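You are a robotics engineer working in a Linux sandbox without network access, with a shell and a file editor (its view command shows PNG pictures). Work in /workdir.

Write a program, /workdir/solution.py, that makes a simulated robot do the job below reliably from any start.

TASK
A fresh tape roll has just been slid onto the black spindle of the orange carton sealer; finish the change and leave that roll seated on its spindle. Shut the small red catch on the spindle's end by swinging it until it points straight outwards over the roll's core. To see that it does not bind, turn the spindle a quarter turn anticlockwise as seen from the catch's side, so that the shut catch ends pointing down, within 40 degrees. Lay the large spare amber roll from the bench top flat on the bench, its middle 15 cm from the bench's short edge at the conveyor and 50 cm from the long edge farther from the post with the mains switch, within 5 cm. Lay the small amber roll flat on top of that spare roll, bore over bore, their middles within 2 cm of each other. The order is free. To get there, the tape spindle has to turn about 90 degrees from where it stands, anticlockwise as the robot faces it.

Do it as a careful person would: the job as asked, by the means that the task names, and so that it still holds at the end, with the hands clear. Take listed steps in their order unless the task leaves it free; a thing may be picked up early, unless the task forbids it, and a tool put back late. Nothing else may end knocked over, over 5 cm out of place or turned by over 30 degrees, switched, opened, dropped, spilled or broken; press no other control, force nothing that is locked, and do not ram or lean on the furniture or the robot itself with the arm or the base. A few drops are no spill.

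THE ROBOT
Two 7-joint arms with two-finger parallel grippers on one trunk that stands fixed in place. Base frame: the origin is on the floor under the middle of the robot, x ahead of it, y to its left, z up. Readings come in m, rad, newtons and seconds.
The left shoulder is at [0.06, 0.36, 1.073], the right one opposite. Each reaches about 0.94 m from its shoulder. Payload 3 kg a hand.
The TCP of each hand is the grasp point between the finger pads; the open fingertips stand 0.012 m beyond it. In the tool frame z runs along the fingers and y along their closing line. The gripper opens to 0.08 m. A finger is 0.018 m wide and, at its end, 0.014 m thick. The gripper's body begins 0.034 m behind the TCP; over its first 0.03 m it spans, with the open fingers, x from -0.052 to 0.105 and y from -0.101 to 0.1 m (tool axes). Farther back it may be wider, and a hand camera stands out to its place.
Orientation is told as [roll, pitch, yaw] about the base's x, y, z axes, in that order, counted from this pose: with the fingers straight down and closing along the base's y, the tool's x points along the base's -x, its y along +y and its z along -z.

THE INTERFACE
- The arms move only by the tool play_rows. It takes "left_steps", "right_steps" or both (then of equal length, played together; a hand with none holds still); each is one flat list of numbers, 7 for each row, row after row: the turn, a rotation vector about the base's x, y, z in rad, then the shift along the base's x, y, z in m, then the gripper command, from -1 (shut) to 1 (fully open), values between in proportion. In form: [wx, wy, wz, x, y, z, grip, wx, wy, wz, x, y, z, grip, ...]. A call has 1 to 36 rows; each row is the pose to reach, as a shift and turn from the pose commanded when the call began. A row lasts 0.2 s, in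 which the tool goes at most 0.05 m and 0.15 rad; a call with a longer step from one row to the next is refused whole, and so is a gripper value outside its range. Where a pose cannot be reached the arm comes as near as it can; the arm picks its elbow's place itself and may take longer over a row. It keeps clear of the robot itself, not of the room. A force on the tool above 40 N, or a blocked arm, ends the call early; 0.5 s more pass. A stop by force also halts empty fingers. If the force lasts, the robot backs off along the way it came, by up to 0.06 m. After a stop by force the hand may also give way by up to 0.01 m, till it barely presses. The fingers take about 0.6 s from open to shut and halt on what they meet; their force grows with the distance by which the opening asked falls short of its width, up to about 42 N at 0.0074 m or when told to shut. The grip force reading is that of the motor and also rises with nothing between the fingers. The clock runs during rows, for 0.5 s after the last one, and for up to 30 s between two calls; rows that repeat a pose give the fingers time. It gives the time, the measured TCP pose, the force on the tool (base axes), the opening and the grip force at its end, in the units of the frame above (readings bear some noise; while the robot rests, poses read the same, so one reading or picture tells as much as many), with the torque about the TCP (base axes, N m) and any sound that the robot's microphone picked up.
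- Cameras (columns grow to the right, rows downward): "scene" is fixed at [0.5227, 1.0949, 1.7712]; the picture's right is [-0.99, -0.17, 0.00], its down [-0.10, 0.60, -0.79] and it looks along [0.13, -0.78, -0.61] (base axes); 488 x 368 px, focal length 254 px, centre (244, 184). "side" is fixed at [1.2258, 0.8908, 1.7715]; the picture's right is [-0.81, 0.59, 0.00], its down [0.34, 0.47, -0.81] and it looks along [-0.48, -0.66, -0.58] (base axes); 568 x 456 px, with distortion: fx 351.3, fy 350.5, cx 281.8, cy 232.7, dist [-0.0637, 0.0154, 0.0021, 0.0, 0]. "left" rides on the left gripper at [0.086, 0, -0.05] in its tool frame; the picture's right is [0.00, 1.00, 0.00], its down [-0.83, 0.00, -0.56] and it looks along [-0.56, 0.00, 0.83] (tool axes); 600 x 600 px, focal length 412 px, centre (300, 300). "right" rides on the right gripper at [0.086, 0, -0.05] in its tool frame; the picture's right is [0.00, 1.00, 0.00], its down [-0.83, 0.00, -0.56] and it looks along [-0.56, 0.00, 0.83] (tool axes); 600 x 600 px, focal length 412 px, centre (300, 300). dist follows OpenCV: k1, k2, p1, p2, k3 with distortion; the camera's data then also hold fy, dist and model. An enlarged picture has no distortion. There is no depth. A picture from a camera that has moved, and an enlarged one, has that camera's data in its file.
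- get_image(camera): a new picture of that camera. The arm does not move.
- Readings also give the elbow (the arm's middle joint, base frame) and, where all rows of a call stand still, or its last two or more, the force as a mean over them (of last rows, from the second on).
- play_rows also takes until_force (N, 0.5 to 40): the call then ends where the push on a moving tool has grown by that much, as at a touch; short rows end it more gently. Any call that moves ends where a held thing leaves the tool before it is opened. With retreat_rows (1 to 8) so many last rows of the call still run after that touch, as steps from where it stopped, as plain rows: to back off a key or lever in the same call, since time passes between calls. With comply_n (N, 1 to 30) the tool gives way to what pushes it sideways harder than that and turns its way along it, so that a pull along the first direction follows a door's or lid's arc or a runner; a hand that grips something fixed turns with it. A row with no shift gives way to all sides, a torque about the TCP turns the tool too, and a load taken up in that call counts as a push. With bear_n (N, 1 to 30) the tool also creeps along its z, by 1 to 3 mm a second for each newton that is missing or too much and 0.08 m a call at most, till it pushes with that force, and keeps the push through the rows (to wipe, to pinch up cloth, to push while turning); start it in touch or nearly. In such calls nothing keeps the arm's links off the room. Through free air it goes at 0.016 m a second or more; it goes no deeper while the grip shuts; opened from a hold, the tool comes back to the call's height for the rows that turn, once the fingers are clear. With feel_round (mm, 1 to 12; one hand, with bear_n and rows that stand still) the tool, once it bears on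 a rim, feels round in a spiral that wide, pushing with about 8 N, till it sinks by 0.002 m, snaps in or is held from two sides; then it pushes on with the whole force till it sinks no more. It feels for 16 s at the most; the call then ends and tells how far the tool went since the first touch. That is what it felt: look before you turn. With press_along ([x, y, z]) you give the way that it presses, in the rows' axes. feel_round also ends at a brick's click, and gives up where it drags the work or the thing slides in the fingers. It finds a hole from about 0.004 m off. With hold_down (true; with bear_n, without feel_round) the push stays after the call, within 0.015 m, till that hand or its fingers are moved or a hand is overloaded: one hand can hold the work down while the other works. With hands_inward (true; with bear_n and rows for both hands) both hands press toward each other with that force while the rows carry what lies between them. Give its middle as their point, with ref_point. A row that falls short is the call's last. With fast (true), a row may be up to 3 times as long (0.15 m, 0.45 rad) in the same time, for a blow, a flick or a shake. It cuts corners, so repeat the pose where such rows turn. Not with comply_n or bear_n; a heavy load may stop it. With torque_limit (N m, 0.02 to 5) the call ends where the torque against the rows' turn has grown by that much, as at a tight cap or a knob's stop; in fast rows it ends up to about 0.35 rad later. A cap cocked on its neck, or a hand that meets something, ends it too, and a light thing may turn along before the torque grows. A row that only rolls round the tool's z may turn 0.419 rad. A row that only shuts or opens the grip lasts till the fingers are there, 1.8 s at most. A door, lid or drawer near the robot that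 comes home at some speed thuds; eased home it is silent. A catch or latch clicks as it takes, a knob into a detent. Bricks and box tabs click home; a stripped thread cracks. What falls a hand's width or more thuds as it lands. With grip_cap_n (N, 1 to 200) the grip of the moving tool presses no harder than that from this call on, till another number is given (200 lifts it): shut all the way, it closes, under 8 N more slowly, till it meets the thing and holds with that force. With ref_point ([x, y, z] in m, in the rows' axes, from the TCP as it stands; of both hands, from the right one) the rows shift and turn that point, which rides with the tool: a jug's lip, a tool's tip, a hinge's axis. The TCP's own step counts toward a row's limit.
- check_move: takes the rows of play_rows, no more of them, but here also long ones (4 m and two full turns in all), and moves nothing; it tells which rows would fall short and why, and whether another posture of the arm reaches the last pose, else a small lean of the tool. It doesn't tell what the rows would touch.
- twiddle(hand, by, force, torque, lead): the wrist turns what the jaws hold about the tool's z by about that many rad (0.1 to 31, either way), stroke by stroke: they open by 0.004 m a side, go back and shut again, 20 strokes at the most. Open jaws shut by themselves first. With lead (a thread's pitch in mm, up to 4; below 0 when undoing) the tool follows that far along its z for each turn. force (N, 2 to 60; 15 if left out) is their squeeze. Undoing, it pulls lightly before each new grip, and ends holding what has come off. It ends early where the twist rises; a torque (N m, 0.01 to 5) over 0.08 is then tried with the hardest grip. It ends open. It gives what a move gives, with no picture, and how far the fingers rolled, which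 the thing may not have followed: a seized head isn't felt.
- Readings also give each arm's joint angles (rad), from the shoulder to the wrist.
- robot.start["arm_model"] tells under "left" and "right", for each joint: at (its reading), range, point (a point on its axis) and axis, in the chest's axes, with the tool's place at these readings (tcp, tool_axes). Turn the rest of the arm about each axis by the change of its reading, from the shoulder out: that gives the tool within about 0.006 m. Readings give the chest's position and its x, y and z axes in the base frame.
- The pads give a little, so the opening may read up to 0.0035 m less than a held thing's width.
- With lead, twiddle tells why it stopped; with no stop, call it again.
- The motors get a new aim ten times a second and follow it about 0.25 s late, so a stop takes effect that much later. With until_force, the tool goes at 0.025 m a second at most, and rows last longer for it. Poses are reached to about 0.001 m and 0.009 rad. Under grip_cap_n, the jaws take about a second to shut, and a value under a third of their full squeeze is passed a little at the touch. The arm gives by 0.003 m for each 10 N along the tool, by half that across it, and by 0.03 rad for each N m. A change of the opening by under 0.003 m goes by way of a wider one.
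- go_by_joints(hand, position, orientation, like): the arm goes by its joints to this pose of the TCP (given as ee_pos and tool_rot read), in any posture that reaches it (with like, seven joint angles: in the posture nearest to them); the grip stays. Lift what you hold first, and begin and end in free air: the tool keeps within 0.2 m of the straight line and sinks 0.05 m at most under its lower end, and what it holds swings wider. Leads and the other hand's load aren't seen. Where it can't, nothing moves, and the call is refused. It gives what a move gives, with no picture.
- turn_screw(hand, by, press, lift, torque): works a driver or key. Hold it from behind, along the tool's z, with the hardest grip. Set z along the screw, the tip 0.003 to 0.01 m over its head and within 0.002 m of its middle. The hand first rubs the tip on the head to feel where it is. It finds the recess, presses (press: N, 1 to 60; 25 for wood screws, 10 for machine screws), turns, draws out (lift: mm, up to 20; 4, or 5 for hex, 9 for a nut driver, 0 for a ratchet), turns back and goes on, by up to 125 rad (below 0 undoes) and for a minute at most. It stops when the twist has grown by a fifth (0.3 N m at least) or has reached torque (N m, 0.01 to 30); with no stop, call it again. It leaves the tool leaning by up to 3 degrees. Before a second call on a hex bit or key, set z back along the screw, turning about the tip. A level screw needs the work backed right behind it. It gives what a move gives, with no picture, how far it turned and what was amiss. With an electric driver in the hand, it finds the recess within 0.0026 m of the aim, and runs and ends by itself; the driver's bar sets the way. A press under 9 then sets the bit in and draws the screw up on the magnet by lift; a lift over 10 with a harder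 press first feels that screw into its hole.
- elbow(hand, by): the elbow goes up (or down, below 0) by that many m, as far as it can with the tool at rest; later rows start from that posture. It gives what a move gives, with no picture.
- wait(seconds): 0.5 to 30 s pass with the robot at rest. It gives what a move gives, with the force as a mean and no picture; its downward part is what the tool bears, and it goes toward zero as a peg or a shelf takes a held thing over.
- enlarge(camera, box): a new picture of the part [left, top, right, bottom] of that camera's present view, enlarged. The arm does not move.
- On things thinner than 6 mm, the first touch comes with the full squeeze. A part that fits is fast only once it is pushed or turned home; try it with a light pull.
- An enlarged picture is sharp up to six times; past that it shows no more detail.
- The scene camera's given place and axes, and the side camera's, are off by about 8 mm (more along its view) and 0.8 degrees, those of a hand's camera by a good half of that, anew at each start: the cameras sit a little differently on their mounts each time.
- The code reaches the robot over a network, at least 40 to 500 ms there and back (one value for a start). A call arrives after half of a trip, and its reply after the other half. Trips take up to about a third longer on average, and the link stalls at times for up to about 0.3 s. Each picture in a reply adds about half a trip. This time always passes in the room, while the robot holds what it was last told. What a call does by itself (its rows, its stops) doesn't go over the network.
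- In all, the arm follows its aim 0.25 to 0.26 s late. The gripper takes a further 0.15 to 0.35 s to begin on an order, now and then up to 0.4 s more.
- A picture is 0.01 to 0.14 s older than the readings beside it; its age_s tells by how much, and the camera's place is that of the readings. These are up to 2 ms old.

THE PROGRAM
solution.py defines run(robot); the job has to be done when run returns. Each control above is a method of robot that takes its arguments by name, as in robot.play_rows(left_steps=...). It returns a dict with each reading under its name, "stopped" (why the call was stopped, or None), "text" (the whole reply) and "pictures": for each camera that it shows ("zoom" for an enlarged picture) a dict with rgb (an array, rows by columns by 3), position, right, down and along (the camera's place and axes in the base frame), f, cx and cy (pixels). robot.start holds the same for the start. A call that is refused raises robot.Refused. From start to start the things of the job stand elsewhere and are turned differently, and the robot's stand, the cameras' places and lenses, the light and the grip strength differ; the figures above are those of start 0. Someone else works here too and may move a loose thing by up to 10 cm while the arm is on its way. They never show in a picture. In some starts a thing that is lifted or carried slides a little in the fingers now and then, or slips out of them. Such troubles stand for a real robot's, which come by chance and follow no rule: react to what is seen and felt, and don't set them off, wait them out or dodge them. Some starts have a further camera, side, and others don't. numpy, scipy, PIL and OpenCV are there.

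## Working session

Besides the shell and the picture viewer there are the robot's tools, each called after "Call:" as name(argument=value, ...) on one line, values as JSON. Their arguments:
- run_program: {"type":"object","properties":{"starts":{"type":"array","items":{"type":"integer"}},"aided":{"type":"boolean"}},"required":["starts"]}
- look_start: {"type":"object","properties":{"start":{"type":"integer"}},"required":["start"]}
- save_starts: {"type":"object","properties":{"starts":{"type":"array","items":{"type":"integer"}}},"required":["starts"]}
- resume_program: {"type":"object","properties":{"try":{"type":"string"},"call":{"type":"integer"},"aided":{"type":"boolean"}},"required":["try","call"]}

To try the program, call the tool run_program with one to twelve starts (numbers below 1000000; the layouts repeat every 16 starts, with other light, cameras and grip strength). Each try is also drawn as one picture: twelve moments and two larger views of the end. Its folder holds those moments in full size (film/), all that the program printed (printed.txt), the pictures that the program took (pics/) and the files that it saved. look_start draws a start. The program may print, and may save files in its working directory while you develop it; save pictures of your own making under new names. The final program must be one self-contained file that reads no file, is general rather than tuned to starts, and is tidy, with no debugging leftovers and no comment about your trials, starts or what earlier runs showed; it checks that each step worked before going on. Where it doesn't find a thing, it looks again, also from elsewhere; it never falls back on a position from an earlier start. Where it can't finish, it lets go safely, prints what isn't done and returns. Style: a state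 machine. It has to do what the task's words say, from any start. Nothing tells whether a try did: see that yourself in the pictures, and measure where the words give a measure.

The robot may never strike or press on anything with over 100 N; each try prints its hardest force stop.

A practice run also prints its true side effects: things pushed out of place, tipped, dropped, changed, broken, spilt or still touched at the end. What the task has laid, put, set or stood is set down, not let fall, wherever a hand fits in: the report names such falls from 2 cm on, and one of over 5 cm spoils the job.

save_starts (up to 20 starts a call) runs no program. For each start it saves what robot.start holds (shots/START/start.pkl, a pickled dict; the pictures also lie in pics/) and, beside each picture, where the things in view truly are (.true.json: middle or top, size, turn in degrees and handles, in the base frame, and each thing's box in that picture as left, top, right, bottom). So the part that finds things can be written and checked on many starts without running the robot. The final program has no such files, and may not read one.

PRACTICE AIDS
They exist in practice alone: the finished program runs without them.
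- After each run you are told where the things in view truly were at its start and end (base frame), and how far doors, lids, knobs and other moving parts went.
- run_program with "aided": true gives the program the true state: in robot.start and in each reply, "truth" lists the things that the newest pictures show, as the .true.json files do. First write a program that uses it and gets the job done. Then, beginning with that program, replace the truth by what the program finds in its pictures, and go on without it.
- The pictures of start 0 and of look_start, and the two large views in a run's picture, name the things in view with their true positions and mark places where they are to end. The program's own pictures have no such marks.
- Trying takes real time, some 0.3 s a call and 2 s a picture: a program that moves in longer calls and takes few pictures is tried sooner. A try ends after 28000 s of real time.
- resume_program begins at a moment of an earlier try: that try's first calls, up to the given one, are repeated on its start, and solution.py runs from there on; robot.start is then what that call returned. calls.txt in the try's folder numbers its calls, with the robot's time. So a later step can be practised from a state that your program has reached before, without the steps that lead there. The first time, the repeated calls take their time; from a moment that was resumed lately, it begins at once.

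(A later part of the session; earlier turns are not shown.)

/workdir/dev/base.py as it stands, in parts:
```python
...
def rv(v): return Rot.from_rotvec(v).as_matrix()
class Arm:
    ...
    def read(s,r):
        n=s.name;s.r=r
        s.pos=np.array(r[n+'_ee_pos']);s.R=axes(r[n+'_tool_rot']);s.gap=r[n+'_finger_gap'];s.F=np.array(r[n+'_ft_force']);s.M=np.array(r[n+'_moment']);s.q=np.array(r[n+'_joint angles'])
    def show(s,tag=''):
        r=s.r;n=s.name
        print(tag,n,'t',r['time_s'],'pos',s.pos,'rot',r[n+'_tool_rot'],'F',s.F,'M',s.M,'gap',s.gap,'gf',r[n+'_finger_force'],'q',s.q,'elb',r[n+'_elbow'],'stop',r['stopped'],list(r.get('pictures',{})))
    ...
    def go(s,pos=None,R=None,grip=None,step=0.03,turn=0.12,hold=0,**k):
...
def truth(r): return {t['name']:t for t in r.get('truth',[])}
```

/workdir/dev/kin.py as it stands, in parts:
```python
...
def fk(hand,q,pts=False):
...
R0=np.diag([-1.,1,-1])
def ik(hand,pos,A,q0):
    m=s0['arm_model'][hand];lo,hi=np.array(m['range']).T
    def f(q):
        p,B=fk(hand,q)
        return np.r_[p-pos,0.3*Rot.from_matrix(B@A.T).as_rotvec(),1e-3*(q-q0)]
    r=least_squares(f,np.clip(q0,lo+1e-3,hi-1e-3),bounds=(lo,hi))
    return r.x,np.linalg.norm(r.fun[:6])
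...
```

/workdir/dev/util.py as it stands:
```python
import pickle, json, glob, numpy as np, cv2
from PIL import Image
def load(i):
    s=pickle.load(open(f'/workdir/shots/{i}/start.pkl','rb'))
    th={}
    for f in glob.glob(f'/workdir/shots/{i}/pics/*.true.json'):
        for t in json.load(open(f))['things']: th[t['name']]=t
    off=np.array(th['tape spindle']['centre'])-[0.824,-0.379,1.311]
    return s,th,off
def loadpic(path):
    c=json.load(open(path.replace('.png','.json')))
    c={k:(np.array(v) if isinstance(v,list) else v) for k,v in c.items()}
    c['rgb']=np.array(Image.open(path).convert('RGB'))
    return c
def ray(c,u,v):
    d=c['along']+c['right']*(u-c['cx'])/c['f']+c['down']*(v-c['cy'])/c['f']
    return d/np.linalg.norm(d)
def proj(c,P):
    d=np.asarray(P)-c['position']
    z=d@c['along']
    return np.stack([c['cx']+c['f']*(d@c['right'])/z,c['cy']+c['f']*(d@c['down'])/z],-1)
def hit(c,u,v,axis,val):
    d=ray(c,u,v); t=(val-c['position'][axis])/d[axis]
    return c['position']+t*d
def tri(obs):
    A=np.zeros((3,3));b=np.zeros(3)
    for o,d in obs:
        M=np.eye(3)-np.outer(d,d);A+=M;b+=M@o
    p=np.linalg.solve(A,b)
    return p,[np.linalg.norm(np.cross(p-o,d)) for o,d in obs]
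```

```bash
cd /workdir/dev; cat > p2.py <<'E'
from kin import *
np.set_printoptions(precision=2,suppress=True,linewidth=200)
def axes(rpy): return Rot.from_euler('xyz',rpy).as_matrix()@R0
# analytic self-motion: joint-6 centre direction phi
sh=np.array([.06,-.36,1.073])
l1=np.hypot(.316,.0825);l2=np.hypot(.384,.0825)
def fam(tcp,z):
    out=[]
    for phi in range(0,360,10):
        o=np.array([0,np.sin(np.radians(phi)),-np.cos(np.radians(phi))])  # 0: below, 90: left(+y)
        W=tcp-0.207*z+0.088*o
        d=W-sh;D=np.linalg.norm(d);u=d/D
        a=(l1**2-l2**2+D*D)/(2*D);h=np.sqrt(l1**2-a*a)
        e1=np.array([0,0,1.])-u*u[2];e1/=np.linalg.norm(e1);e2=np.cross(e1,u)
        ps=np.radians(np.arange(-180,181,0.5))
        E=sh+a*u+h*(np.outer(np.cos(ps),e1)+np.outer(np.sin(ps),e2))
        n=np.cross(u,np.outer(np.cos(ps),e1)+np.outer(np.sin(ps),e2))
        f=(W-E)/l2
        ang=np.arctan2(.0825,.384)
        side=np.cross(n,f); side*=np.sign(((E-sh-a*u)*side).sum(1))[:,None]
        ax5=f*np.cos(ang)-side*np.sin(ang)
        ax6=np.cross(z,o)
        g=ax5@ax6
        for k in np.nonzero(g[:-1]*g[1:]<0)[0]:
            q6=np.arctan2(ax5[k]@(-o),ax5[k]@z)
            q5=np.arccos(np.clip(-side[k]@o,-1,1))
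            if abs(ps[k])<2.2: print('   phi',phi,'swivel',np.degrees(ps[k]),'E',E[k],'W',W,'q6 %.2f q5~%.2f'%(q6,q5))
for x,y in [(0.62,-.38),(0.775,-.357),(0.825,-.407)]:
    print(x,y);fam(np.array([x,y,1.311]),np.array([1.,0,0]))
E
python3 p2.py
```

```text
0.62 -0.38
   phi 0 swivel -3.0000000000000004 E [ 0.06 -0.38  1.4 ] W [ 0.41 -0.38  1.22] q6 -0.68 q5~0.47
   phi 10 swivel -8.0 E [ 0.06 -0.4   1.4 ] W [ 0.41 -0.36  1.22] q6 -0.68 q5~0.47
   phi 20 swivel -13.0 E [ 0.06 -0.43  1.39] W [ 0.41 -0.35  1.23] q6 -0.69 q5~0.50
   phi 30 swivel -18.5 E [ 0.07 -0.45  1.39] W [ 0.41 -0.34  1.23] q6 -0.71 q5~0.56
   phi 40 swivel -24.000000000000004 E [ 0.08 -0.48  1.38] W [ 0.41 -0.32  1.24] q6 -0.74 q5~0.63
   phi 50 swivel -30.5 E [ 0.09 -0.51  1.36] W [ 0.41 -0.31  1.25] q6 -0.78 q5~0.71
   phi 50 swivel 119.5 E [ 0.22 -0.08  1.01] W [ 0.41 -0.31  1.25] q6 1.23 q5~2.08
   phi 60 swivel -37.5 E [ 0.1  -0.53  1.35] W [ 0.41 -0.3   1.27] q6 -0.83 q5~0.79
   phi 60 swivel 106.0 E [ 0.18 -0.06  1.07] W [ 0.41 -0.3   1.27] q6 1.11 q5~2.16
   phi 70 swivel -46.0 E [ 0.12 -0.56  1.32] W [ 0.41 -0.3   1.28] q6 -0.91 q5~0.87
   phi 70 swivel 92.0 E [ 0.14 -0.05  1.14] W [ 0.41 -0.3   1.28] q6 0.97 q5~2.23
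   phi 80 swivel -55.5 E [ 0.15 -0.58  1.29] W [ 0.41 -0.29  1.3 ] q6 -0.99 q5~0.94
   phi 80 swivel 78.5 E [ 0.11 -0.06  1.2 ] W [ 0.41 -0.29  1.3 ] q6 0.83 q5~2.29
   phi 90 swivel -66.5 E [ 0.18 -0.6   1.26] W [ 0.41 -0.29  1.31] q6 -1.09 q5~1.01
   phi 90 swivel 66.0 E [ 0.08 -0.09  1.26] W [ 0.41 -0.29  1.31] q6 0.70 q5~2.35
   phi 100 swivel -78.0 E [ 0.21 -0.61  1.22] W [ 0.41 -0.29  1.33] q6 -1.19 q5~1.07
   phi 100 swivel 54.0 E [ 0.06 -0.13  1.3 ] W [ 0.41 -0.29  1.33] q6 0.58 q5~2.40
   phi 110 swivel -90.5 E [ 0.24 -0.61  1.17] W [ 0.41 -0.3   1.34] q6 -1.29 q5~1.14
   phi 110 swivel 44.0 E [ 0.04 -0.17  1.34] W [ 0.41 -0.3   1.34] q6 0.48 q5~2.47
   phi 120 swivel -103.5 E [ 0.28 -0.6   1.13] W [ 0.41 -0.3   1.35] q6 -1.39 q5~1.21
   phi 120 swivel 35.0 E [ 0.03 -0.2   1.36] W [ 0.41 -0.3   1.35] q6 0.40 q5~2.54
   phi 130 swivel -116.5 E [ 0.31 -0.57  1.09] W [ 0.41 -0.31  1.37] q6 -1.48 q5~1.28
   phi 130 swivel 27.0 E [ 0.03 -0.24  1.37] W [ 0.41 -0.31  1.37] q6 0.34 q5~2.61
   phi 140 swivel 19.5 E [ 0.02 -0.27  1.39] W [ 0.41 -0.32  1.38] q6 0.29 q5~2.69
   phi 150 swivel 13.0 E [ 0.02 -0.3   1.39] W [ 0.41 -0.34  1.39] q6 0.25 q5~2.78
   phi 160 swivel 7.0 E [ 0.02 -0.33  1.4 ] W [ 0.41 -0.35  1.39] q6 0.23 q5~2.88
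   phi 170 swivel 1.5000000000000002 E [ 0.02 -0.35  1.4 ] W [ 0.41 -0.36  1.4 ] q6 0.21 q5~2.99
   phi 180 swivel -4.0 E [ 0.02 -0.38  1.4 ] W [ 0.41 -0.38  1.4 ] q6 0.21 q5~3.09
   phi 190 swivel -9.5 E [ 0.02 -0.4   1.39] W [ 0.41 -0.4   1.4 ] q6 0.21 q5~3.09
   phi 200 swivel -14.999999999999998 E [ 0.02 -0.42  1.39] W [ 0.41 -0.41  1.39] q6 0.21 q5~2.99
   phi 210 swivel -20.5 E [ 0.02 -0.45  1.39] W [ 0.41 -0.42  1.39] q6 0.23 q5~2.88
   phi 220 swivel -26.5 E [ 0.02 -0.47  1.38] W [ 0.41 -0.44  1.38] q6 0.26 q5~2.79
   phi 230 swivel -33.0 E [ 0.02 -0.5   1.36] W [ 0.41 -0.45  1.37] q6 0.29 q5~2.70
   phi 230 swivel 116.5 E [ 0.33 -0.18  1.09] W [ 0.41 -0.45  1.37] q6 -1.55 q5~1.34
   phi 240 swivel -39.5 E [ 0.03 -0.53  1.35] W [ 0.41 -0.46  1.35] q6 0.34 q5~2.61
   phi 240 swivel 103.5 E [ 0.3  -0.15  1.13] W [ 0.41 -0.46  1.35] q6 -1.47 q5~1.28
   phi 250 swivel -47.5 E [ 0.03 -0.56  1.33] W [ 0.41 -0.46  1.34] q6 0.41 q5~2.54
   phi 250 swivel 91.0 E [ 0.28 -0.14  1.17] W [ 0.41 -0.46  1.34] q6 -1.39 q5~1.21
   phi 260 swivel -56.5 E [ 0.04 -0.6   1.3 ] W [ 0.41 -0.47  1.33] q6 0.49 q5~2.47
   phi 260 swivel 78.0 E [ 0.24 -0.13  1.22] W [ 0.41 -0.47  1.33] q6 -1.28 q5~1.14
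   phi 270 swivel -66.5 E [ 0.06 -0.63  1.26] W [ 0.41 -0.47  1.31] q6 0.59 q5~2.41
   phi 270 swivel 66.0 E [ 0.21 -0.14  1.26] W [ 0.41 -0.47  1.31] q6 -1.18 q5~1.07
   phi 280 swivel -78.0 E [ 0.08 -0.66  1.21] W [ 0.41 -0.47  1.3 ] q6 0.71 q5~2.35
   phi 280 swivel 54.5 E [ 0.18 -0.15  1.3 ] W [ 0.41 -0.47  1.3 ] q6 -1.08 q5~1.01
   phi 290 swivel -90.5 E [ 0.11 -0.67  1.15] W [ 0.41 -0.46  1.28] q6 0.84 q5~2.29
   phi 290 swivel 44.0 E [ 0.15 -0.18  1.33] W [ 0.41 -0.46  1.28] q6 -0.98 q5~0.94
   phi 300 swivel -104.0 E [ 0.15 -0.68  1.08] W [ 0.41 -0.46  1.27] q6 0.98 q5~2.23
   phi 300 swivel 34.5 E [ 0.12 -0.21  1.35] W [ 0.41 -0.46  1.27] q6 -0.90 q5~0.87
   phi 310 swivel -117.5 E [ 0.18 -0.66  1.02] W [ 0.41 -0.45  1.25] q6 1.11 q5~2.15
   phi 310 swivel 26.0 E [ 0.1  -0.24  1.37] W [ 0.41 -0.45  1.25] q6 -0.83 q5~0.79
   phi 320 swivel 19.0 E [ 0.09 -0.27  1.39] W [ 0.41 -0.44  1.24] q6 -0.77 q5~0.71
   phi 330 swivel 13.0 E [ 0.08 -0.3   1.39] W [ 0.41 -0.42  1.23] q6 -0.73 q5~0.63
   phi 340 swivel 7.0 E [ 0.07 -0.32  1.4 ] W [ 0.41 -0.41  1.23] q6 -0.70 q5~0.56
   phi 350 swivel 2.0 E [ 0.06 -0.35  1.4 ] W [ 0.41 -0.4   1.22] q6 -0.69 q5~0.50
0.775 -0.357
   phi 0 swivel 0.0 E [ 0.2  -0.36  1.37] W [ 0.57 -0.36  1.22] q6 -0.59 q5~0.37
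   phi 10 swivel -5.0 E [ 0.2  -0.38  1.37] W [ 0.57 -0.34  1.22] q6 -0.59 q5~0.39
   phi 20 swivel -10.5 E [ 0.21 -0.39  1.36] W [ 0.57 -0.33  1.23] q6 -0.60 q5~0.43
   phi 30 swivel -16.5 E [ 0.21 -0.41  1.36] W [ 0.57 -0.31  1.23] q6 -0.62 q5~0.49
   phi 40 swivel -22.5 E [ 0.21 -0.43  1.35] W [ 0.57 -0.3   1.24] q6 -0.64 q5~0.55
   phi 50 swivel -29.000000000000004 E [ 0.22 -0.45  1.34] W [ 0.57 -0.29  1.25] q6 -0.67 q5~0.62
   phi 50 swivel 114.00000000000001 E [ 0.28 -0.11  1.06] W [ 0.57 -0.29  1.25] q6 0.91 q5~2.34
   phi 60 swivel -36.5 E [ 0.23 -0.47  1.33] W [ 0.57 -0.28  1.27] q6 -0.71 q5~0.68
   phi 60 swivel 100.50000000000001 E [ 0.25 -0.1   1.12] W [ 0.57 -0.28  1.27] q6 0.82 q5~2.38
   phi 70 swivel -44.5 E [ 0.24 -0.49  1.31] W [ 0.57 -0.27  1.28] q6 -0.76 q5~0.74
   phi 70 swivel 87.5 E [ 0.23 -0.1   1.17] W [ 0.57 -0.27  1.28] q6 0.72 q5~2.42
   phi 80 swivel -53.5 E [ 0.26 -0.51  1.29] W [ 0.57 -0.27  1.3 ] q6 -0.81 q5~0.79
   phi 80 swivel 75.0 E [ 0.22 -0.11  1.22] W [ 0.57 -0.27  1.3 ] q6 0.62 q5~2.45
   phi 90 swivel -64.0 E [ 0.27 -0.52  1.26] W [ 0.57 -0.27  1.31] q6 -0.88 q5~0.83
   phi 90 swivel 63.50000000000001 E [ 0.2  -0.14  1.26] W [ 0.57 -0.27  1.31] q6 0.52 q5~2.49
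   phi 100 swivel -75.0 E [ 0.29 -0.53  1.23] W [ 0.57 -0.27  1.33] q6 -0.95 q5~0.88
   phi 100 swivel 53.0 E [ 0.19 -0.16  1.3 ] W [ 0.57 -0.27  1.33] q6 0.44 q5~2.52
   phi 110 swivel -87.0 E [ 0.31 -0.53  1.2 ] W [ 0.57 -0.27  1.34] q6 -1.02 q5~0.91
   phi 110 swivel 43.5 E [ 0.18 -0.19  1.32] W [ 0.57 -0.27  1.34] q6 0.36 q5~2.57
   phi 120 swivel -99.5 E [ 0.33 -0.53  1.16] W [ 0.57 -0.28  1.35] q6 -1.09 q5~0.95
   phi 120 swivel 35.0 E [ 0.18 -0.22  1.34] W [ 0.57 -0.28  1.35] q6 0.30 q5~2.62
   phi 130 swivel -112.5 E [ 0.34 -0.51  1.13] W [ 0.57 -0.29  1.37] q6 -1.15 q5~0.99
   phi 130 swivel 28.0 E [ 0.18 -0.25  1.36] W [ 0.57 -0.29  1.37] q6 0.25 q5~2.69
   phi 140 swivel -125.5 E [ 0.36 -0.49  1.11] W [ 0.57 -0.3   1.38] q6 -1.20 q5~1.02
   phi 140 swivel 21.5 E [ 0.18 -0.27  1.37] W [ 0.57 -0.3   1.38] q6 0.22 q5~2.77
   phi 150 swivel 15.5 E [ 0.18 -0.3   1.37] W [ 0.57 -0.31  1.39] q6 0.19 q5~2.85
   phi 160 swivel 10.5 E [ 0.18 -0.32  1.38] W [ 0.57 -0.33  1.39] q6 0.17 q5~2.94
   phi 170 swivel 5.0 E [ 0.18 -0.34  1.38] W [ 0.57 -0.34  1.4 ] q6 0.16 q5~3.03
   phi 180 swivel 0.5 E [ 0.18 -0.36  1.38] W [ 0.57 -0.36  1.4 ] q6 0.16 q5~3.09
   phi 190 swivel -4.5 E [ 0.18 -0.38  1.38] W [ 0.57 -0.37  1.4 ] q6 0.16 q5~3.02
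   phi 200 swivel -10.0 E [ 0.18 -0.4   1.38] W [ 0.57 -0.39  1.39] q6 0.18 q5~2.94
   phi 210 swivel -15.5 E [ 0.18 -0.42  1.37] W [ 0.57 -0.4   1.39] q6 0.20 q5~2.85
   phi 220 swivel -21.0 E [ 0.18 -0.44  1.37] W [ 0.57 -0.41  1.38] q6 0.22 q5~2.76
   phi 220 swivel 125.00000000000001 E [ 0.36 -0.23  1.11] W [ 0.57 -0.41  1.38] q6 -1.19 q5~1.02
   phi 230 swivel -28.0 E [ 0.18 -0.47  1.36] W [ 0.57 -0.42  1.37] q6 0.26 q5~2.69
   phi 230 swivel 111.5 E [ 0.34 -0.2   1.14] W [ 0.57 -0.42  1.37] q6 -1.14 q5~0.98
   phi 240 swivel -35.0 E [ 0.18 -0.5   1.34] W [ 0.57 -0.43  1.35] q6 0.31 q5~2.62
   phi 240 swivel 98.5 E [ 0.32 -0.19  1.17] W [ 0.57 -0.43  1.35] q6 -1.07 q5~0.95
   phi 250 swivel -43.5 E [ 0.19 -0.53  1.32] W [ 0.57 -0.44  1.34] q6 0.37 q5~2.56
   phi 250 swivel 86.0 E [ 0.3  -0.18  1.2 ] W [ 0.57 -0.44  1.34] q6 -1.00 q5~0.91
   phi 260 swivel -53.0 E [ 0.19 -0.56  1.3 ] W [ 0.57 -0.44  1.33] q6 0.45 q5~2.52
   phi 260 swivel 74.5 E [ 0.29 -0.19  1.23] W [ 0.57 -0.44  1.33] q6 -0.94 q5~0.87
   phi 270 swivel -64.0 E [ 0.2  -0.58  1.26] W [ 0.57 -0.44  1.31] q6 0.54 q5~2.49
   phi 270 swivel 63.50000000000001 E [ 0.27 -0.2   1.26] W [ 0.57 -0.44  1.31] q6 -0.87 q5~0.83
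   phi 280 swivel -75.5 E [ 0.22 -0.61  1.22] W [ 0.57 -0.44  1.3 ] q6 0.63 q5~2.45
   phi 280 swivel 53.5 E [ 0.25 -0.21  1.29] W [ 0.57 -0.44  1.3 ] q6 -0.80 q5~0.79
   phi 290 swivel -88.0 E [ 0.24 -0.62  1.17] W [ 0.57 -0.44  1.28] q6 0.73 q5~2.42
   phi 290 swivel 44.5 E [ 0.24 -0.23  1.31] W [ 0.57 -0.44  1.28] q6 -0.75 q5~0.73
   phi 300 swivel -101.5 E [ 0.26 -0.62  1.11] W [ 0.57 -0.43  1.27] q6 0.84 q5~2.38
   phi 300 swivel 36.5 E [ 0.23 -0.25  1.33] W [ 0.57 -0.43  1.27] q6 -0.70 q5~0.67
   phi 310 swivel -115.0 E [ 0.28 -0.6   1.06] W [ 0.57 -0.42  1.25] q6 0.93 q5~2.34
   phi 310 swivel 29.000000000000004 E [ 0.22 -0.27  1.34] W [ 0.57 -0.42  1.25] q6 -0.66 q5~0.61
   phi 320 swivel 22.5 E [ 0.21 -0.29  1.35] W [ 0.57 -0.41  1.24] q6 -0.63 q5~0.55
   phi 330 swivel 16.5 E [ 0.21 -0.3   1.36] W [ 0.57 -0.4   1.23] q6 -0.61 q5~0.48
   phi 340 swivel 11.0 E [ 0.2  -0.32  1.36] W [ 0.57 -0.39  1.23] q6 -0.60 q5~0.43
   phi 350 swivel 5.5 E [ 0.2  -0.34  1.37] W [ 0.57 -0.37  1.22] q6 -0.59 q5~0.39
0.825 -0.407
   phi 0 swivel -6.000000000000001 E [ 0.24 -0.4   1.34] W [ 0.62 -0.41  1.22] q6 -0.51 q5~0.32
   phi 10 swivel -11.0 E [ 0.24 -0.41  1.34] W [ 0.62 -0.39  1.22] q6 -0.51 q5~0.30
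   phi 20 swivel -16.5 E [ 0.24 -0.43  1.34] W [ 0.62 -0.38  1.23] q6 -0.51 q5~0.31
   phi 30 swivel -21.5 E [ 0.24 -0.44  1.33] W [ 0.62 -0.36  1.23] q6 -0.52 q5~0.35
   phi 40 swivel -26.5 E [ 0.25 -0.45  1.33] W [ 0.62 -0.35  1.24] q6 -0.53 q5~0.42
   phi 50 swivel -32.5 E [ 0.25 -0.46  1.32] W [ 0.62 -0.34  1.25] q6 -0.55 q5~0.48
   phi 50 swivel 115.0 E [ 0.32 -0.16  1.07] W [ 0.62 -0.34  1.25] q6 0.90 q5~2.38
   phi 60 swivel -38.5 E [ 0.26 -0.48  1.31] W [ 0.62 -0.33  1.27] q6 -0.57 q5~0.56
   phi 60 swivel 101.5 E [ 0.3  -0.15  1.12] W [ 0.62 -0.33  1.27] q6 0.83 q5~2.41
   phi 70 swivel -45.0 E [ 0.26 -0.49  1.3 ] W [ 0.62 -0.32  1.28] q6 -0.60 q5~0.63
   phi 70 swivel 87.5 E [ 0.29 -0.15  1.17] W [ 0.62 -0.32  1.28] q6 0.74 q5~2.44
   phi 80 swivel -52.50000000000001 E [ 0.27 -0.5   1.28] W [ 0.62 -0.32  1.3 ] q6 -0.64 q5~0.69
   phi 80 swivel 74.0 E [ 0.27 -0.16  1.22] W [ 0.62 -0.32  1.3 ] q6 0.64 q5~2.46
   phi 90 swivel -61.0 E [ 0.28 -0.51  1.26] W [ 0.62 -0.32  1.31] q6 -0.69 q5~0.74
   phi 90 swivel 60.5 E [ 0.25 -0.18  1.26] W [ 0.62 -0.32  1.31] q6 0.54 q5~2.46
   phi 100 swivel -71.0 E [ 0.29 -0.52  1.24] W [ 0.62 -0.32  1.33] q6 -0.75 q5~0.77
   phi 100 swivel 48.5 E [ 0.24 -0.21  1.3 ] W [ 0.62 -0.32  1.33] q6 0.44 q5~2.48
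   phi 110 swivel -81.5 E [ 0.3  -0.52  1.21] W [ 0.62 -0.32  1.34] q6 -0.80 q5~0.81
   phi 110 swivel 37.5 E [ 0.24 -0.24  1.32] W [ 0.62 -0.32  1.34] q6 0.36 q5~2.50
   phi 120 swivel -93.5 E [ 0.32 -0.52  1.19] W [ 0.62 -0.33  1.35] q6 -0.87 q5~0.83
   phi 120 swivel 28.0 E [ 0.23 -0.27  1.34] W [ 0.62 -0.33  1.35] q6 0.29 q5~2.53
   phi 130 swivel -106.0 E [ 0.33 -0.51  1.16] W [ 0.62 -0.34  1.37] q6 -0.93 q5~0.85
   phi 130 swivel 19.5 E [ 0.23 -0.3   1.35] W [ 0.62 -0.34  1.37] q6 0.23 q5~2.57
   phi 140 swivel -119.5 E [ 0.35 -0.5   1.14] W [ 0.62 -0.35  1.38] q6 -0.99 q5~0.87
   phi 140 swivel 12.5 E [ 0.23 -0.32  1.35] W [ 0.62 -0.35  1.38] q6 0.18 q5~2.64
   phi 150 swivel 6.000000000000001 E [ 0.23 -0.34  1.35] W [ 0.62 -0.36  1.39] q6 0.14 q5~2.71
   phi 160 swivel 0.5 E [ 0.23 -0.36  1.35] W [ 0.62 -0.38  1.39] q6 0.11 q5~2.79
   phi 170 swivel -4.0 E [ 0.23 -0.38  1.35] W [ 0.62 -0.39  1.4 ] q6 0.10 q5~2.88
   phi 180 swivel -8.5 E [ 0.23 -0.4   1.35] W [ 0.62 -0.41  1.4 ] q6 0.09 q5~2.96
   phi 190 swivel -12.5 E [ 0.23 -0.41  1.35] W [ 0.62 -0.42  1.4 ] q6 0.08 q5~3.01
   phi 200 swivel -17.0 E [ 0.23 -0.43  1.34] W [ 0.62 -0.44  1.39] q6 0.08 q5~2.99
   phi 210 swivel -21.0 E [ 0.23 -0.44  1.34] W [ 0.62 -0.45  1.39] q6 0.09 q5~2.91
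   phi 220 swivel -25.5 E [ 0.23 -0.46  1.33] W [ 0.62 -0.46  1.38] q6 0.11 q5~2.82
   phi 220 swivel 125.00000000000001 E [ 0.37 -0.29  1.13] W [ 0.62 -0.46  1.38] q6 -1.10 q5~0.92
   phi 230 swivel -30.5 E [ 0.23 -0.48  1.33] W [ 0.62 -0.47  1.37] q6 0.14 q5~2.73
   phi 230 swivel 111.0 E [ 0.36 -0.27  1.15] W [ 0.62 -0.47  1.37] q6 -1.06 q5~0.90
   phi 240 swivel -36.5 E [ 0.23 -0.5   1.32] W [ 0.62 -0.48  1.35] q6 0.17 q5~2.66
   phi 240 swivel 97.0 E [ 0.35 -0.26  1.18] W [ 0.62 -0.48  1.35] q6 -1.00 q5~0.88
   phi 250 swivel -43.0 E [ 0.23 -0.52  1.3 ] W [ 0.62 -0.49  1.34] q6 0.22 q5~2.59
   phi 250 swivel 84.0 E [ 0.34 -0.25  1.21] W [ 0.62 -0.49  1.34] q6 -0.95 q5~0.86
   phi 260 swivel -51.0 E [ 0.23 -0.54  1.29] W [ 0.62 -0.49  1.33] q6 0.28 q5~2.55
   phi 260 swivel 71.0 E [ 0.32 -0.25  1.24] W [ 0.62 -0.49  1.33] q6 -0.88 q5~0.84
   phi 270 swivel -59.99999999999999 E [ 0.23 -0.56  1.26] W [ 0.62 -0.49  1.31] q6 0.34 q5~2.51
   phi 270 swivel 59.5 E [ 0.31 -0.26  1.26] W [ 0.62 -0.49  1.31] q6 -0.82 q5~0.82
   phi 280 swivel -70.5 E [ 0.24 -0.58  1.23] W [ 0.62 -0.49  1.3 ] q6 0.43 q5~2.49
   phi 280 swivel 48.5 E [ 0.29 -0.27  1.28] W [ 0.62 -0.49  1.3 ] q6 -0.75 q5~0.79
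   phi 290 swivel -82.0 E [ 0.25 -0.6   1.19] W [ 0.62 -0.49  1.28] q6 0.52 q5~2.47
   phi 290 swivel 39.0 E [ 0.28 -0.29  1.3 ] W [ 0.62 -0.49  1.28] q6 -0.70 q5~0.75
   phi 300 swivel -94.5 E [ 0.27 -0.6   1.14] W [ 0.62 -0.48  1.27] q6 0.62 q5~2.46
   phi 300 swivel 30.5 E [ 0.27 -0.31  1.32] W [ 0.62 -0.48  1.27] q6 -0.65 q5~0.70
   phi 310 swivel -108.0 E [ 0.28 -0.6   1.09] W [ 0.62 -0.47  1.25] q6 0.72 q5~2.44
   phi 310 swivel 23.0 E [ 0.26 -0.32  1.33] W [ 0.62 -0.47  1.25] q6 -0.61 q5~0.64
   phi 320 swivel -122.0 E [ 0.3  -0.58  1.04] W [ 0.62 -0.46  1.24] q6 0.81 q5~2.42
   phi 320 swivel 16.0 E [ 0.26 -0.34  1.33] W [ 0.62 -0.46  1.24] q6 -0.58 q5~0.58
   phi 330 swivel 10.0 E [ 0.25 -0.35  1.34] W [ 0.62 -0.45  1.23] q6 -0.55 q5~0.51
   phi 340 swivel 4.5 E [ 0.25 -0.37  1.34] W [ 0.62 -0.44  1.23] q6 -0.53 q5~0.43
   phi 350 swivel -1.0 E [ 0.24 -0.38  1.34] W [ 0.62 -0.42  1.22] q6 -0.52 q5~0.37
```

```bash
cd /workdir/dev; cat > p3.py <<'E'
from kin import *
np.set_printoptions(precision=2,suppress=True,linewidth=200)
def axes(rpy): return Rot.from_euler('xyz',rpy).as_matrix()@R0
s,th,off=load(4)
c=s['pictures']['right']
Image.fromarray(c['rgb']).save('/workdir/pics/a.png')
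for u,v in [(100,118),(150,116),(150,160)]:
    print([hit(c,u,v,2,z)-off for z in (0.65,0.7)])
qs=np.array([0.234,-0.494,-0.166,1.571,-0.086,2.056,0.045])
for tgt,pitch in [([0.52,-0.38,1.36],-1.2),([0.55,-0.38,1.34],-1.2),([0.55,-0.38,1.40],-1.2)]:
    qa,e=ik('right',np.array(tgt),axes([0,pitch,0]),np.array([-0.047,-0.517,-0.058,2.651,-0.0,-0.569,0.0]))
    qb,e2=ik('right',np.array(tgt),axes([0,pitch,0]),np.array([1.05,-0.85,-0.94,2.31,-2.5,0.42,1.86]))
    print(qa,e,qb,e2)
    for a in (qa,qs):
      for t in np.linspace(0,1,6):
        p,A,P=fk('right',a+(qb-a)*t,True);print('   ',p,A[:,2],P[3],P[4])
      print()
    break
E
python3 p3.py
```

```text
[array([ 0.32, -0.94,  0.65]), array([ 0.31, -0.91,  0.7 ])]
[array([ 0.32, -0.84,  0.65]), array([ 0.31, -0.82,  0.7 ])]
[array([ 0.4 , -0.86,  0.65]), array([ 0.39, -0.84,  0.7 ])]
[ 0.03 -0.76 -0.06  2.56 -0.    0.14 -0.04] 4.830501121744363e-06 [ 1.09 -1.19 -0.71  2.42 -1.51  0.84  0.9 ] 1.1360366953855688e-05
    [ 0.52 -0.38  1.36] [ 0.93 -0.   -0.36] [-0.1  -0.37  1.36] [ 0.3  -0.38  1.35]
    [ 0.5  -0.35  1.38] [ 0.92  0.08 -0.39] [-0.11 -0.42  1.34] [ 0.28 -0.38  1.38]
    [ 0.48 -0.34  1.39] [ 0.91  0.1  -0.41] [-0.11 -0.47  1.32] [ 0.26 -0.39  1.4 ]
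    [ 0.48 -0.35  1.39] [ 0.91  0.09 -0.41] [-0.1  -0.53  1.3 ] [ 0.26 -0.41  1.4 ]
    [ 0.49 -0.36  1.38] [ 0.92  0.05 -0.39] [-0.07 -0.58  1.28] [ 0.28 -0.44  1.4 ]
    [ 0.52 -0.38  1.36] [ 0.93 -0.   -0.36] [-0.02 -0.62  1.25] [ 0.31 -0.45  1.38]

    [ 0.38 -0.38  1.44] [ 0.  0. -1.] [-0.01 -0.39  1.39] [ 0.29 -0.38  1.64]
    [ 0.4  -0.44  1.43] [ 0.21 -0.16 -0.96] [-0.04 -0.43  1.37] [ 0.27 -0.41  1.61]
    [ 0.43 -0.48  1.42] [ 0.41 -0.29 -0.87] [-0.06 -0.48  1.35] [ 0.26 -0.44  1.57]
    [ 0.47 -0.49  1.41] [ 0.61 -0.33 -0.72] [-0.06 -0.53  1.32] [ 0.27 -0.46  1.52]
    [ 0.51 -0.46  1.39] [ 0.8  -0.24 -0.55] [-0.05 -0.58  1.29] [ 0.29 -0.46  1.45]
    [ 0.52 -0.38  1.36] [ 0.93 -0.   -0.36] [-0.02 -0.62  1.25] [ 0.31 -0.45  1.38]
```

```bash
cd /workdir; cat dev/base.py > solution.py; cat >> solution.py <<'E'
def rpy(R): return [float(x) for x in Rot.from_matrix(R@R0).as_euler('xyz')]
def run(robot):
    L=Arm(robot,'left');R=Arm(robot,'right')
    T=truth(robot.start);sp=np.array(T['tape spindle']['centre']);pv=np.array(T['tape roll catch']['pivot'])
    R.go([R.pos[0],-0.38,R.pos[2]])
    F=axes([0,-np.pi/2,0])
    r=robot.go_by_joints(hand='right',position=[0.58,-0.38,1.31],orientation=[0,-np.pi/2,0],like=[1.05,-0.85,-0.94,2.31,-2.5,0.42,1.86]);R.read(r);R.show('joints');print(r['text'][-500:])
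    robot.get_image(camera='right')
    hub=np.array([pv[0],sp[1],sp[2]])
    for roll,d in [(0,0.1),(-90,0.08),(-180,0.08),(-90,0.05),(10,0.05)]:
        R.go(hub-[d,0,0],rv([np.radians(roll),0,0])@F)
        robot.get_image(camera='right')
    robot.enlarge(camera='right',box=[200,180,440,420])
    R.go(hub-[0.03,-0.021,-0.007],rv([np.radians(10),0,0])@F,grip=-0.3,hold=3)
    robot.get_image(camera='right')
    robot.get_image(camera='side')
E
```

```text
(no output)
```

Call:
run_program(starts=[0], aided=true)

```text
start 0: the program ran to its end; ended at 30 s after 17 calls; force stops 0; side effects: none; picture: runs/003_start0/film.png
truly, at the start (base frame, m): tape roll catch middle [0.775, -0.358, 1.318], turned to 100.0 degrees (shut 0.0, open 120.0); tape spindle middle [0.824, -0.379, 1.311], turned to 0.0 degrees (shut 0.0, open 360.0); spare machine tape roll middle [0.635, 0.425, 0.74], turned -23.0 degrees; hand tape roll middle [0.666, 0.633, 0.74], turned -2.0 degrees; mains isolator middle [0.267, 0.07, 1.125], turned to 45.0 degrees (shut -45.0, open 45.0)
truly, at the end (base frame, m): tape roll catch middle [0.775, -0.358, 1.318], turned to 100.0 degrees (shut 0.0, open 120.0); tape spindle middle [0.824, -0.379, 1.311], turned to 0.0 degrees (shut 0.0, open 360.0); spare machine tape roll middle [0.635, 0.425, 0.74], turned -23.0 degrees; hand tape roll middle [0.666, 0.633, 0.74], turned -2.0 degrees; large tape roll middle [0.823, -0.379, 1.309], turned 90.0 degrees; mains isolator middle [0.267, 0.07, 1.125], turned to 45.0 degrees (shut -45.0, open 45.0); pressure wheel middle [0.676, -0.416, 0.946], turned to 0.0 degrees (shut 0.0, open 360.0); pressure wheel middle [0.961, -0.416, 0.946], turned to 0.0 degrees (shut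 0.0, open 360.0)
truly, parts that move: tape roll catch turns from 0 (shut) to 120 (open) degrees: 100 at the start, 100 to 100 on the way, 100 at the end; tape spindle turns from 0 (shut) to 360 (open) degrees: 0 at the start, 0 to 0 on the way, 0 at the end; mains isolator turns from -45 (shut) to 45 (open) degrees: 45 at the start, 45 to 45 on the way, 45 at the end; pressure wheel turns from 0 (shut) to 360 (open) degrees: 0 at the start, 0 to 0 on the way, 0 at the end; pressure wheel turns from 0 (shut) to 360 (open) degrees: 0 at the start, 0 to 0 on the way, 0 at the end; pressure wheel turns from 0 (shut) to 360 (open) degrees: 0 at the start, 0 to 0 on the way, 0 at the end; pressure wheel turns from 0 (shut) to 360 (open) degrees: 0 at the start, 0 to 0 on the way, 0 at the end; sprung roller arm slides from 0 (shut) to 20 (open) mm: -0 at the start, -0 to -0 on the way, -0 at the end
go right t 2.4 pos [ 0.3758 -0.3802  1.4344] rot [0.001, 0.0, 0.001] F [-0.6  0.8 -0.3] M [-0.01  0.01  0.05] gap 0.0799 gf 0.2 q [ 0.234 -0.496 -0.166  1.574 -0.086  2.056  0.045] elb [-0.0146, -0.3924, 1.3901] stop None []
joints right t 6.7 pos [ 0.5798 -0.3798  1.3101] rot [0.632, -1.57, -0.633] F [ 0.2  0.1 -0.1] M [ 0.02  0.03 -0.01] gap 0.0799 gf 0.0 q [ 1.002 -0.908 -0.901  2.375 -2.468  0.438  1.822] elb [-0.0045, -0.5749, 1.3071] stop None []
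9, -0.298, 0.162, 1.41, 0.052, 2.025, 0.278]
left_elbow: [0.0451, 0.3482, 1.4012]
right_ee_pos: [0.5798, -0.3798, 1.3101]
right_tool_rot: [0.632, -1.57, -0.633]
right_ft_force: [0.2, 0.1, -0.1]
right_moment: [0.02, 0.03, -0.01]
right_finger_gap: 0.0799
right_finger_force: 0.0
right_joint angles: [1.002, -0.908, -0.901, 2.375, -2.468, 0.438, 1.822]
right_elbow: [-0.0045, -0.5749, 1.3071]
chest position: [-0.0001, -0.0, 1.0731]
chest axes: [[1.0, 0.0001, 0.0], [-0.0001, 1.0, 0.0], [0.0, 0.0, 1.0]]
go right t 9.0 pos [ 0.6854 -0.3798  1.3111] rot [0.021, -1.569, -0.024] F [ 0.4 -0.2  0.5] M [-0.02  0.04  0.02] gap 0.0799 gf 0.1 q [ 1.466 -0.934 -1.21   2.091 -2.506  0.522  1.667] elb [0.1106, -0.603, 1.2843] stop None []
go right t 13.2 pos [ 0.7051 -0.3781  1.3102] rot [-1.567, 0.004, 1.572] F [ 0.4 -0.5 -0.2] M [-0.01 -0.02 -0.01] gap 0.0799 gf 0.1 q [ 1.354 -0.496 -1.255  1.943 -2.697  0.293  0.665] elb [0.1085, -0.504, 1.3609] stop None []
go right t 17.4 pos [ 0.705  -0.3794  1.3116] rot [-2.894, 1.569, 0.246] F [-0.8 -0.3  0.2] M [-0.02 -0.03  0.04] gap 0.0799 gf 0.0 q [ 1.344 -0.483 -1.248  1.941 -2.709  0.291 -0.878] elb [0.1092, -0.4978, 1.3626] stop None []
go right t 21.7 pos [ 0.7344 -0.3789  1.3108] rot [-1.573, -0.002, 1.574] F [ 0.8 -0.4  0.3] M [ 0.    0.05 -0.01] gap 0.0799 gf 0.1 q [ 1.688 -1.082 -1.297  1.95  -2.517  0.576 -0.084] elb [0.1699, -0.6134, 1.2426] stop None []
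go right t 26.2 pos [ 0.7347 -0.3791  1.3109] rot [1.56, -1.394, -1.557] F [-0.1  0.4  0. ] M [0.01 0.   0.  ] gap 0.0799 gf 0.0 q [ 1.803 -1.433 -1.19   2.    -2.543  0.77   1.335] elb [0.2044, -0.6405, 1.1469] stop None []
go right t 29.2 pos [ 0.756  -0.3572  1.3192] rot [1.606, -1.396, -1.608] F [ 0.1 -0.2 -0.1] M [ 0.03  0.02 -0.02] gap 0.0276 gf 0.2 q [ 1.892 -1.403 -1.201  1.925 -2.566  0.789  1.353] elb [0.2295, -0.625, 1.1564] stop None []
```

```bash
cd /workdir; cat > dev/mont.py <<'E'
import sys,glob
from PIL import Image, ImageDraw
def mont(files,out,cols=3,size=600):
    rows=(len(files)+cols-1)//cols
    M=Image.new('RGB',(cols*size,rows*size))
    for i,f in enumerate(files):
        im=Image.open(f).convert('RGB');k=size/max(im.size);im=im.resize((int(im.width*k),int(im.height*k)),Image.LANCZOS)
        ImageDraw.Draw(im).text((3,3),'/'.join(f.split('/')[-3:]),fill=(0,255,0))
        M.paste(im,((i%cols)*size,(i//cols)*size))
    M.save(out)
if __name__=='__main__':
    mont(sys.argv[3:],'/workdir/pics/a.png',int(sys.argv[1]),int(sys.argv[2]))
E
ls runs/003_start0/pics/*.png; python3 dev/mont.py 3 600 $(ls runs/003_start0/pics/*.png | grep -v 000_)
```

```text
runs/003_start0/pics/000_left.png
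runs/003_start0/pics/000_right.png
runs/003_start0/pics/000_scene.png
runs/003_start0/pics/000_side.png
runs/003_start0/pics/004_right.png
runs/003_start0/pics/006_right.png
runs/003_start0/pics/009_right.png
runs/003_start0/pics/011_right.png
runs/003_start0/pics/014_right.png
runs/003_start0/pics/016_right.png
runs/003_start0/pics/017_zoom.png
runs/003_start0/pics/020_right.png
runs/003_start0/pics/021_side.png
```

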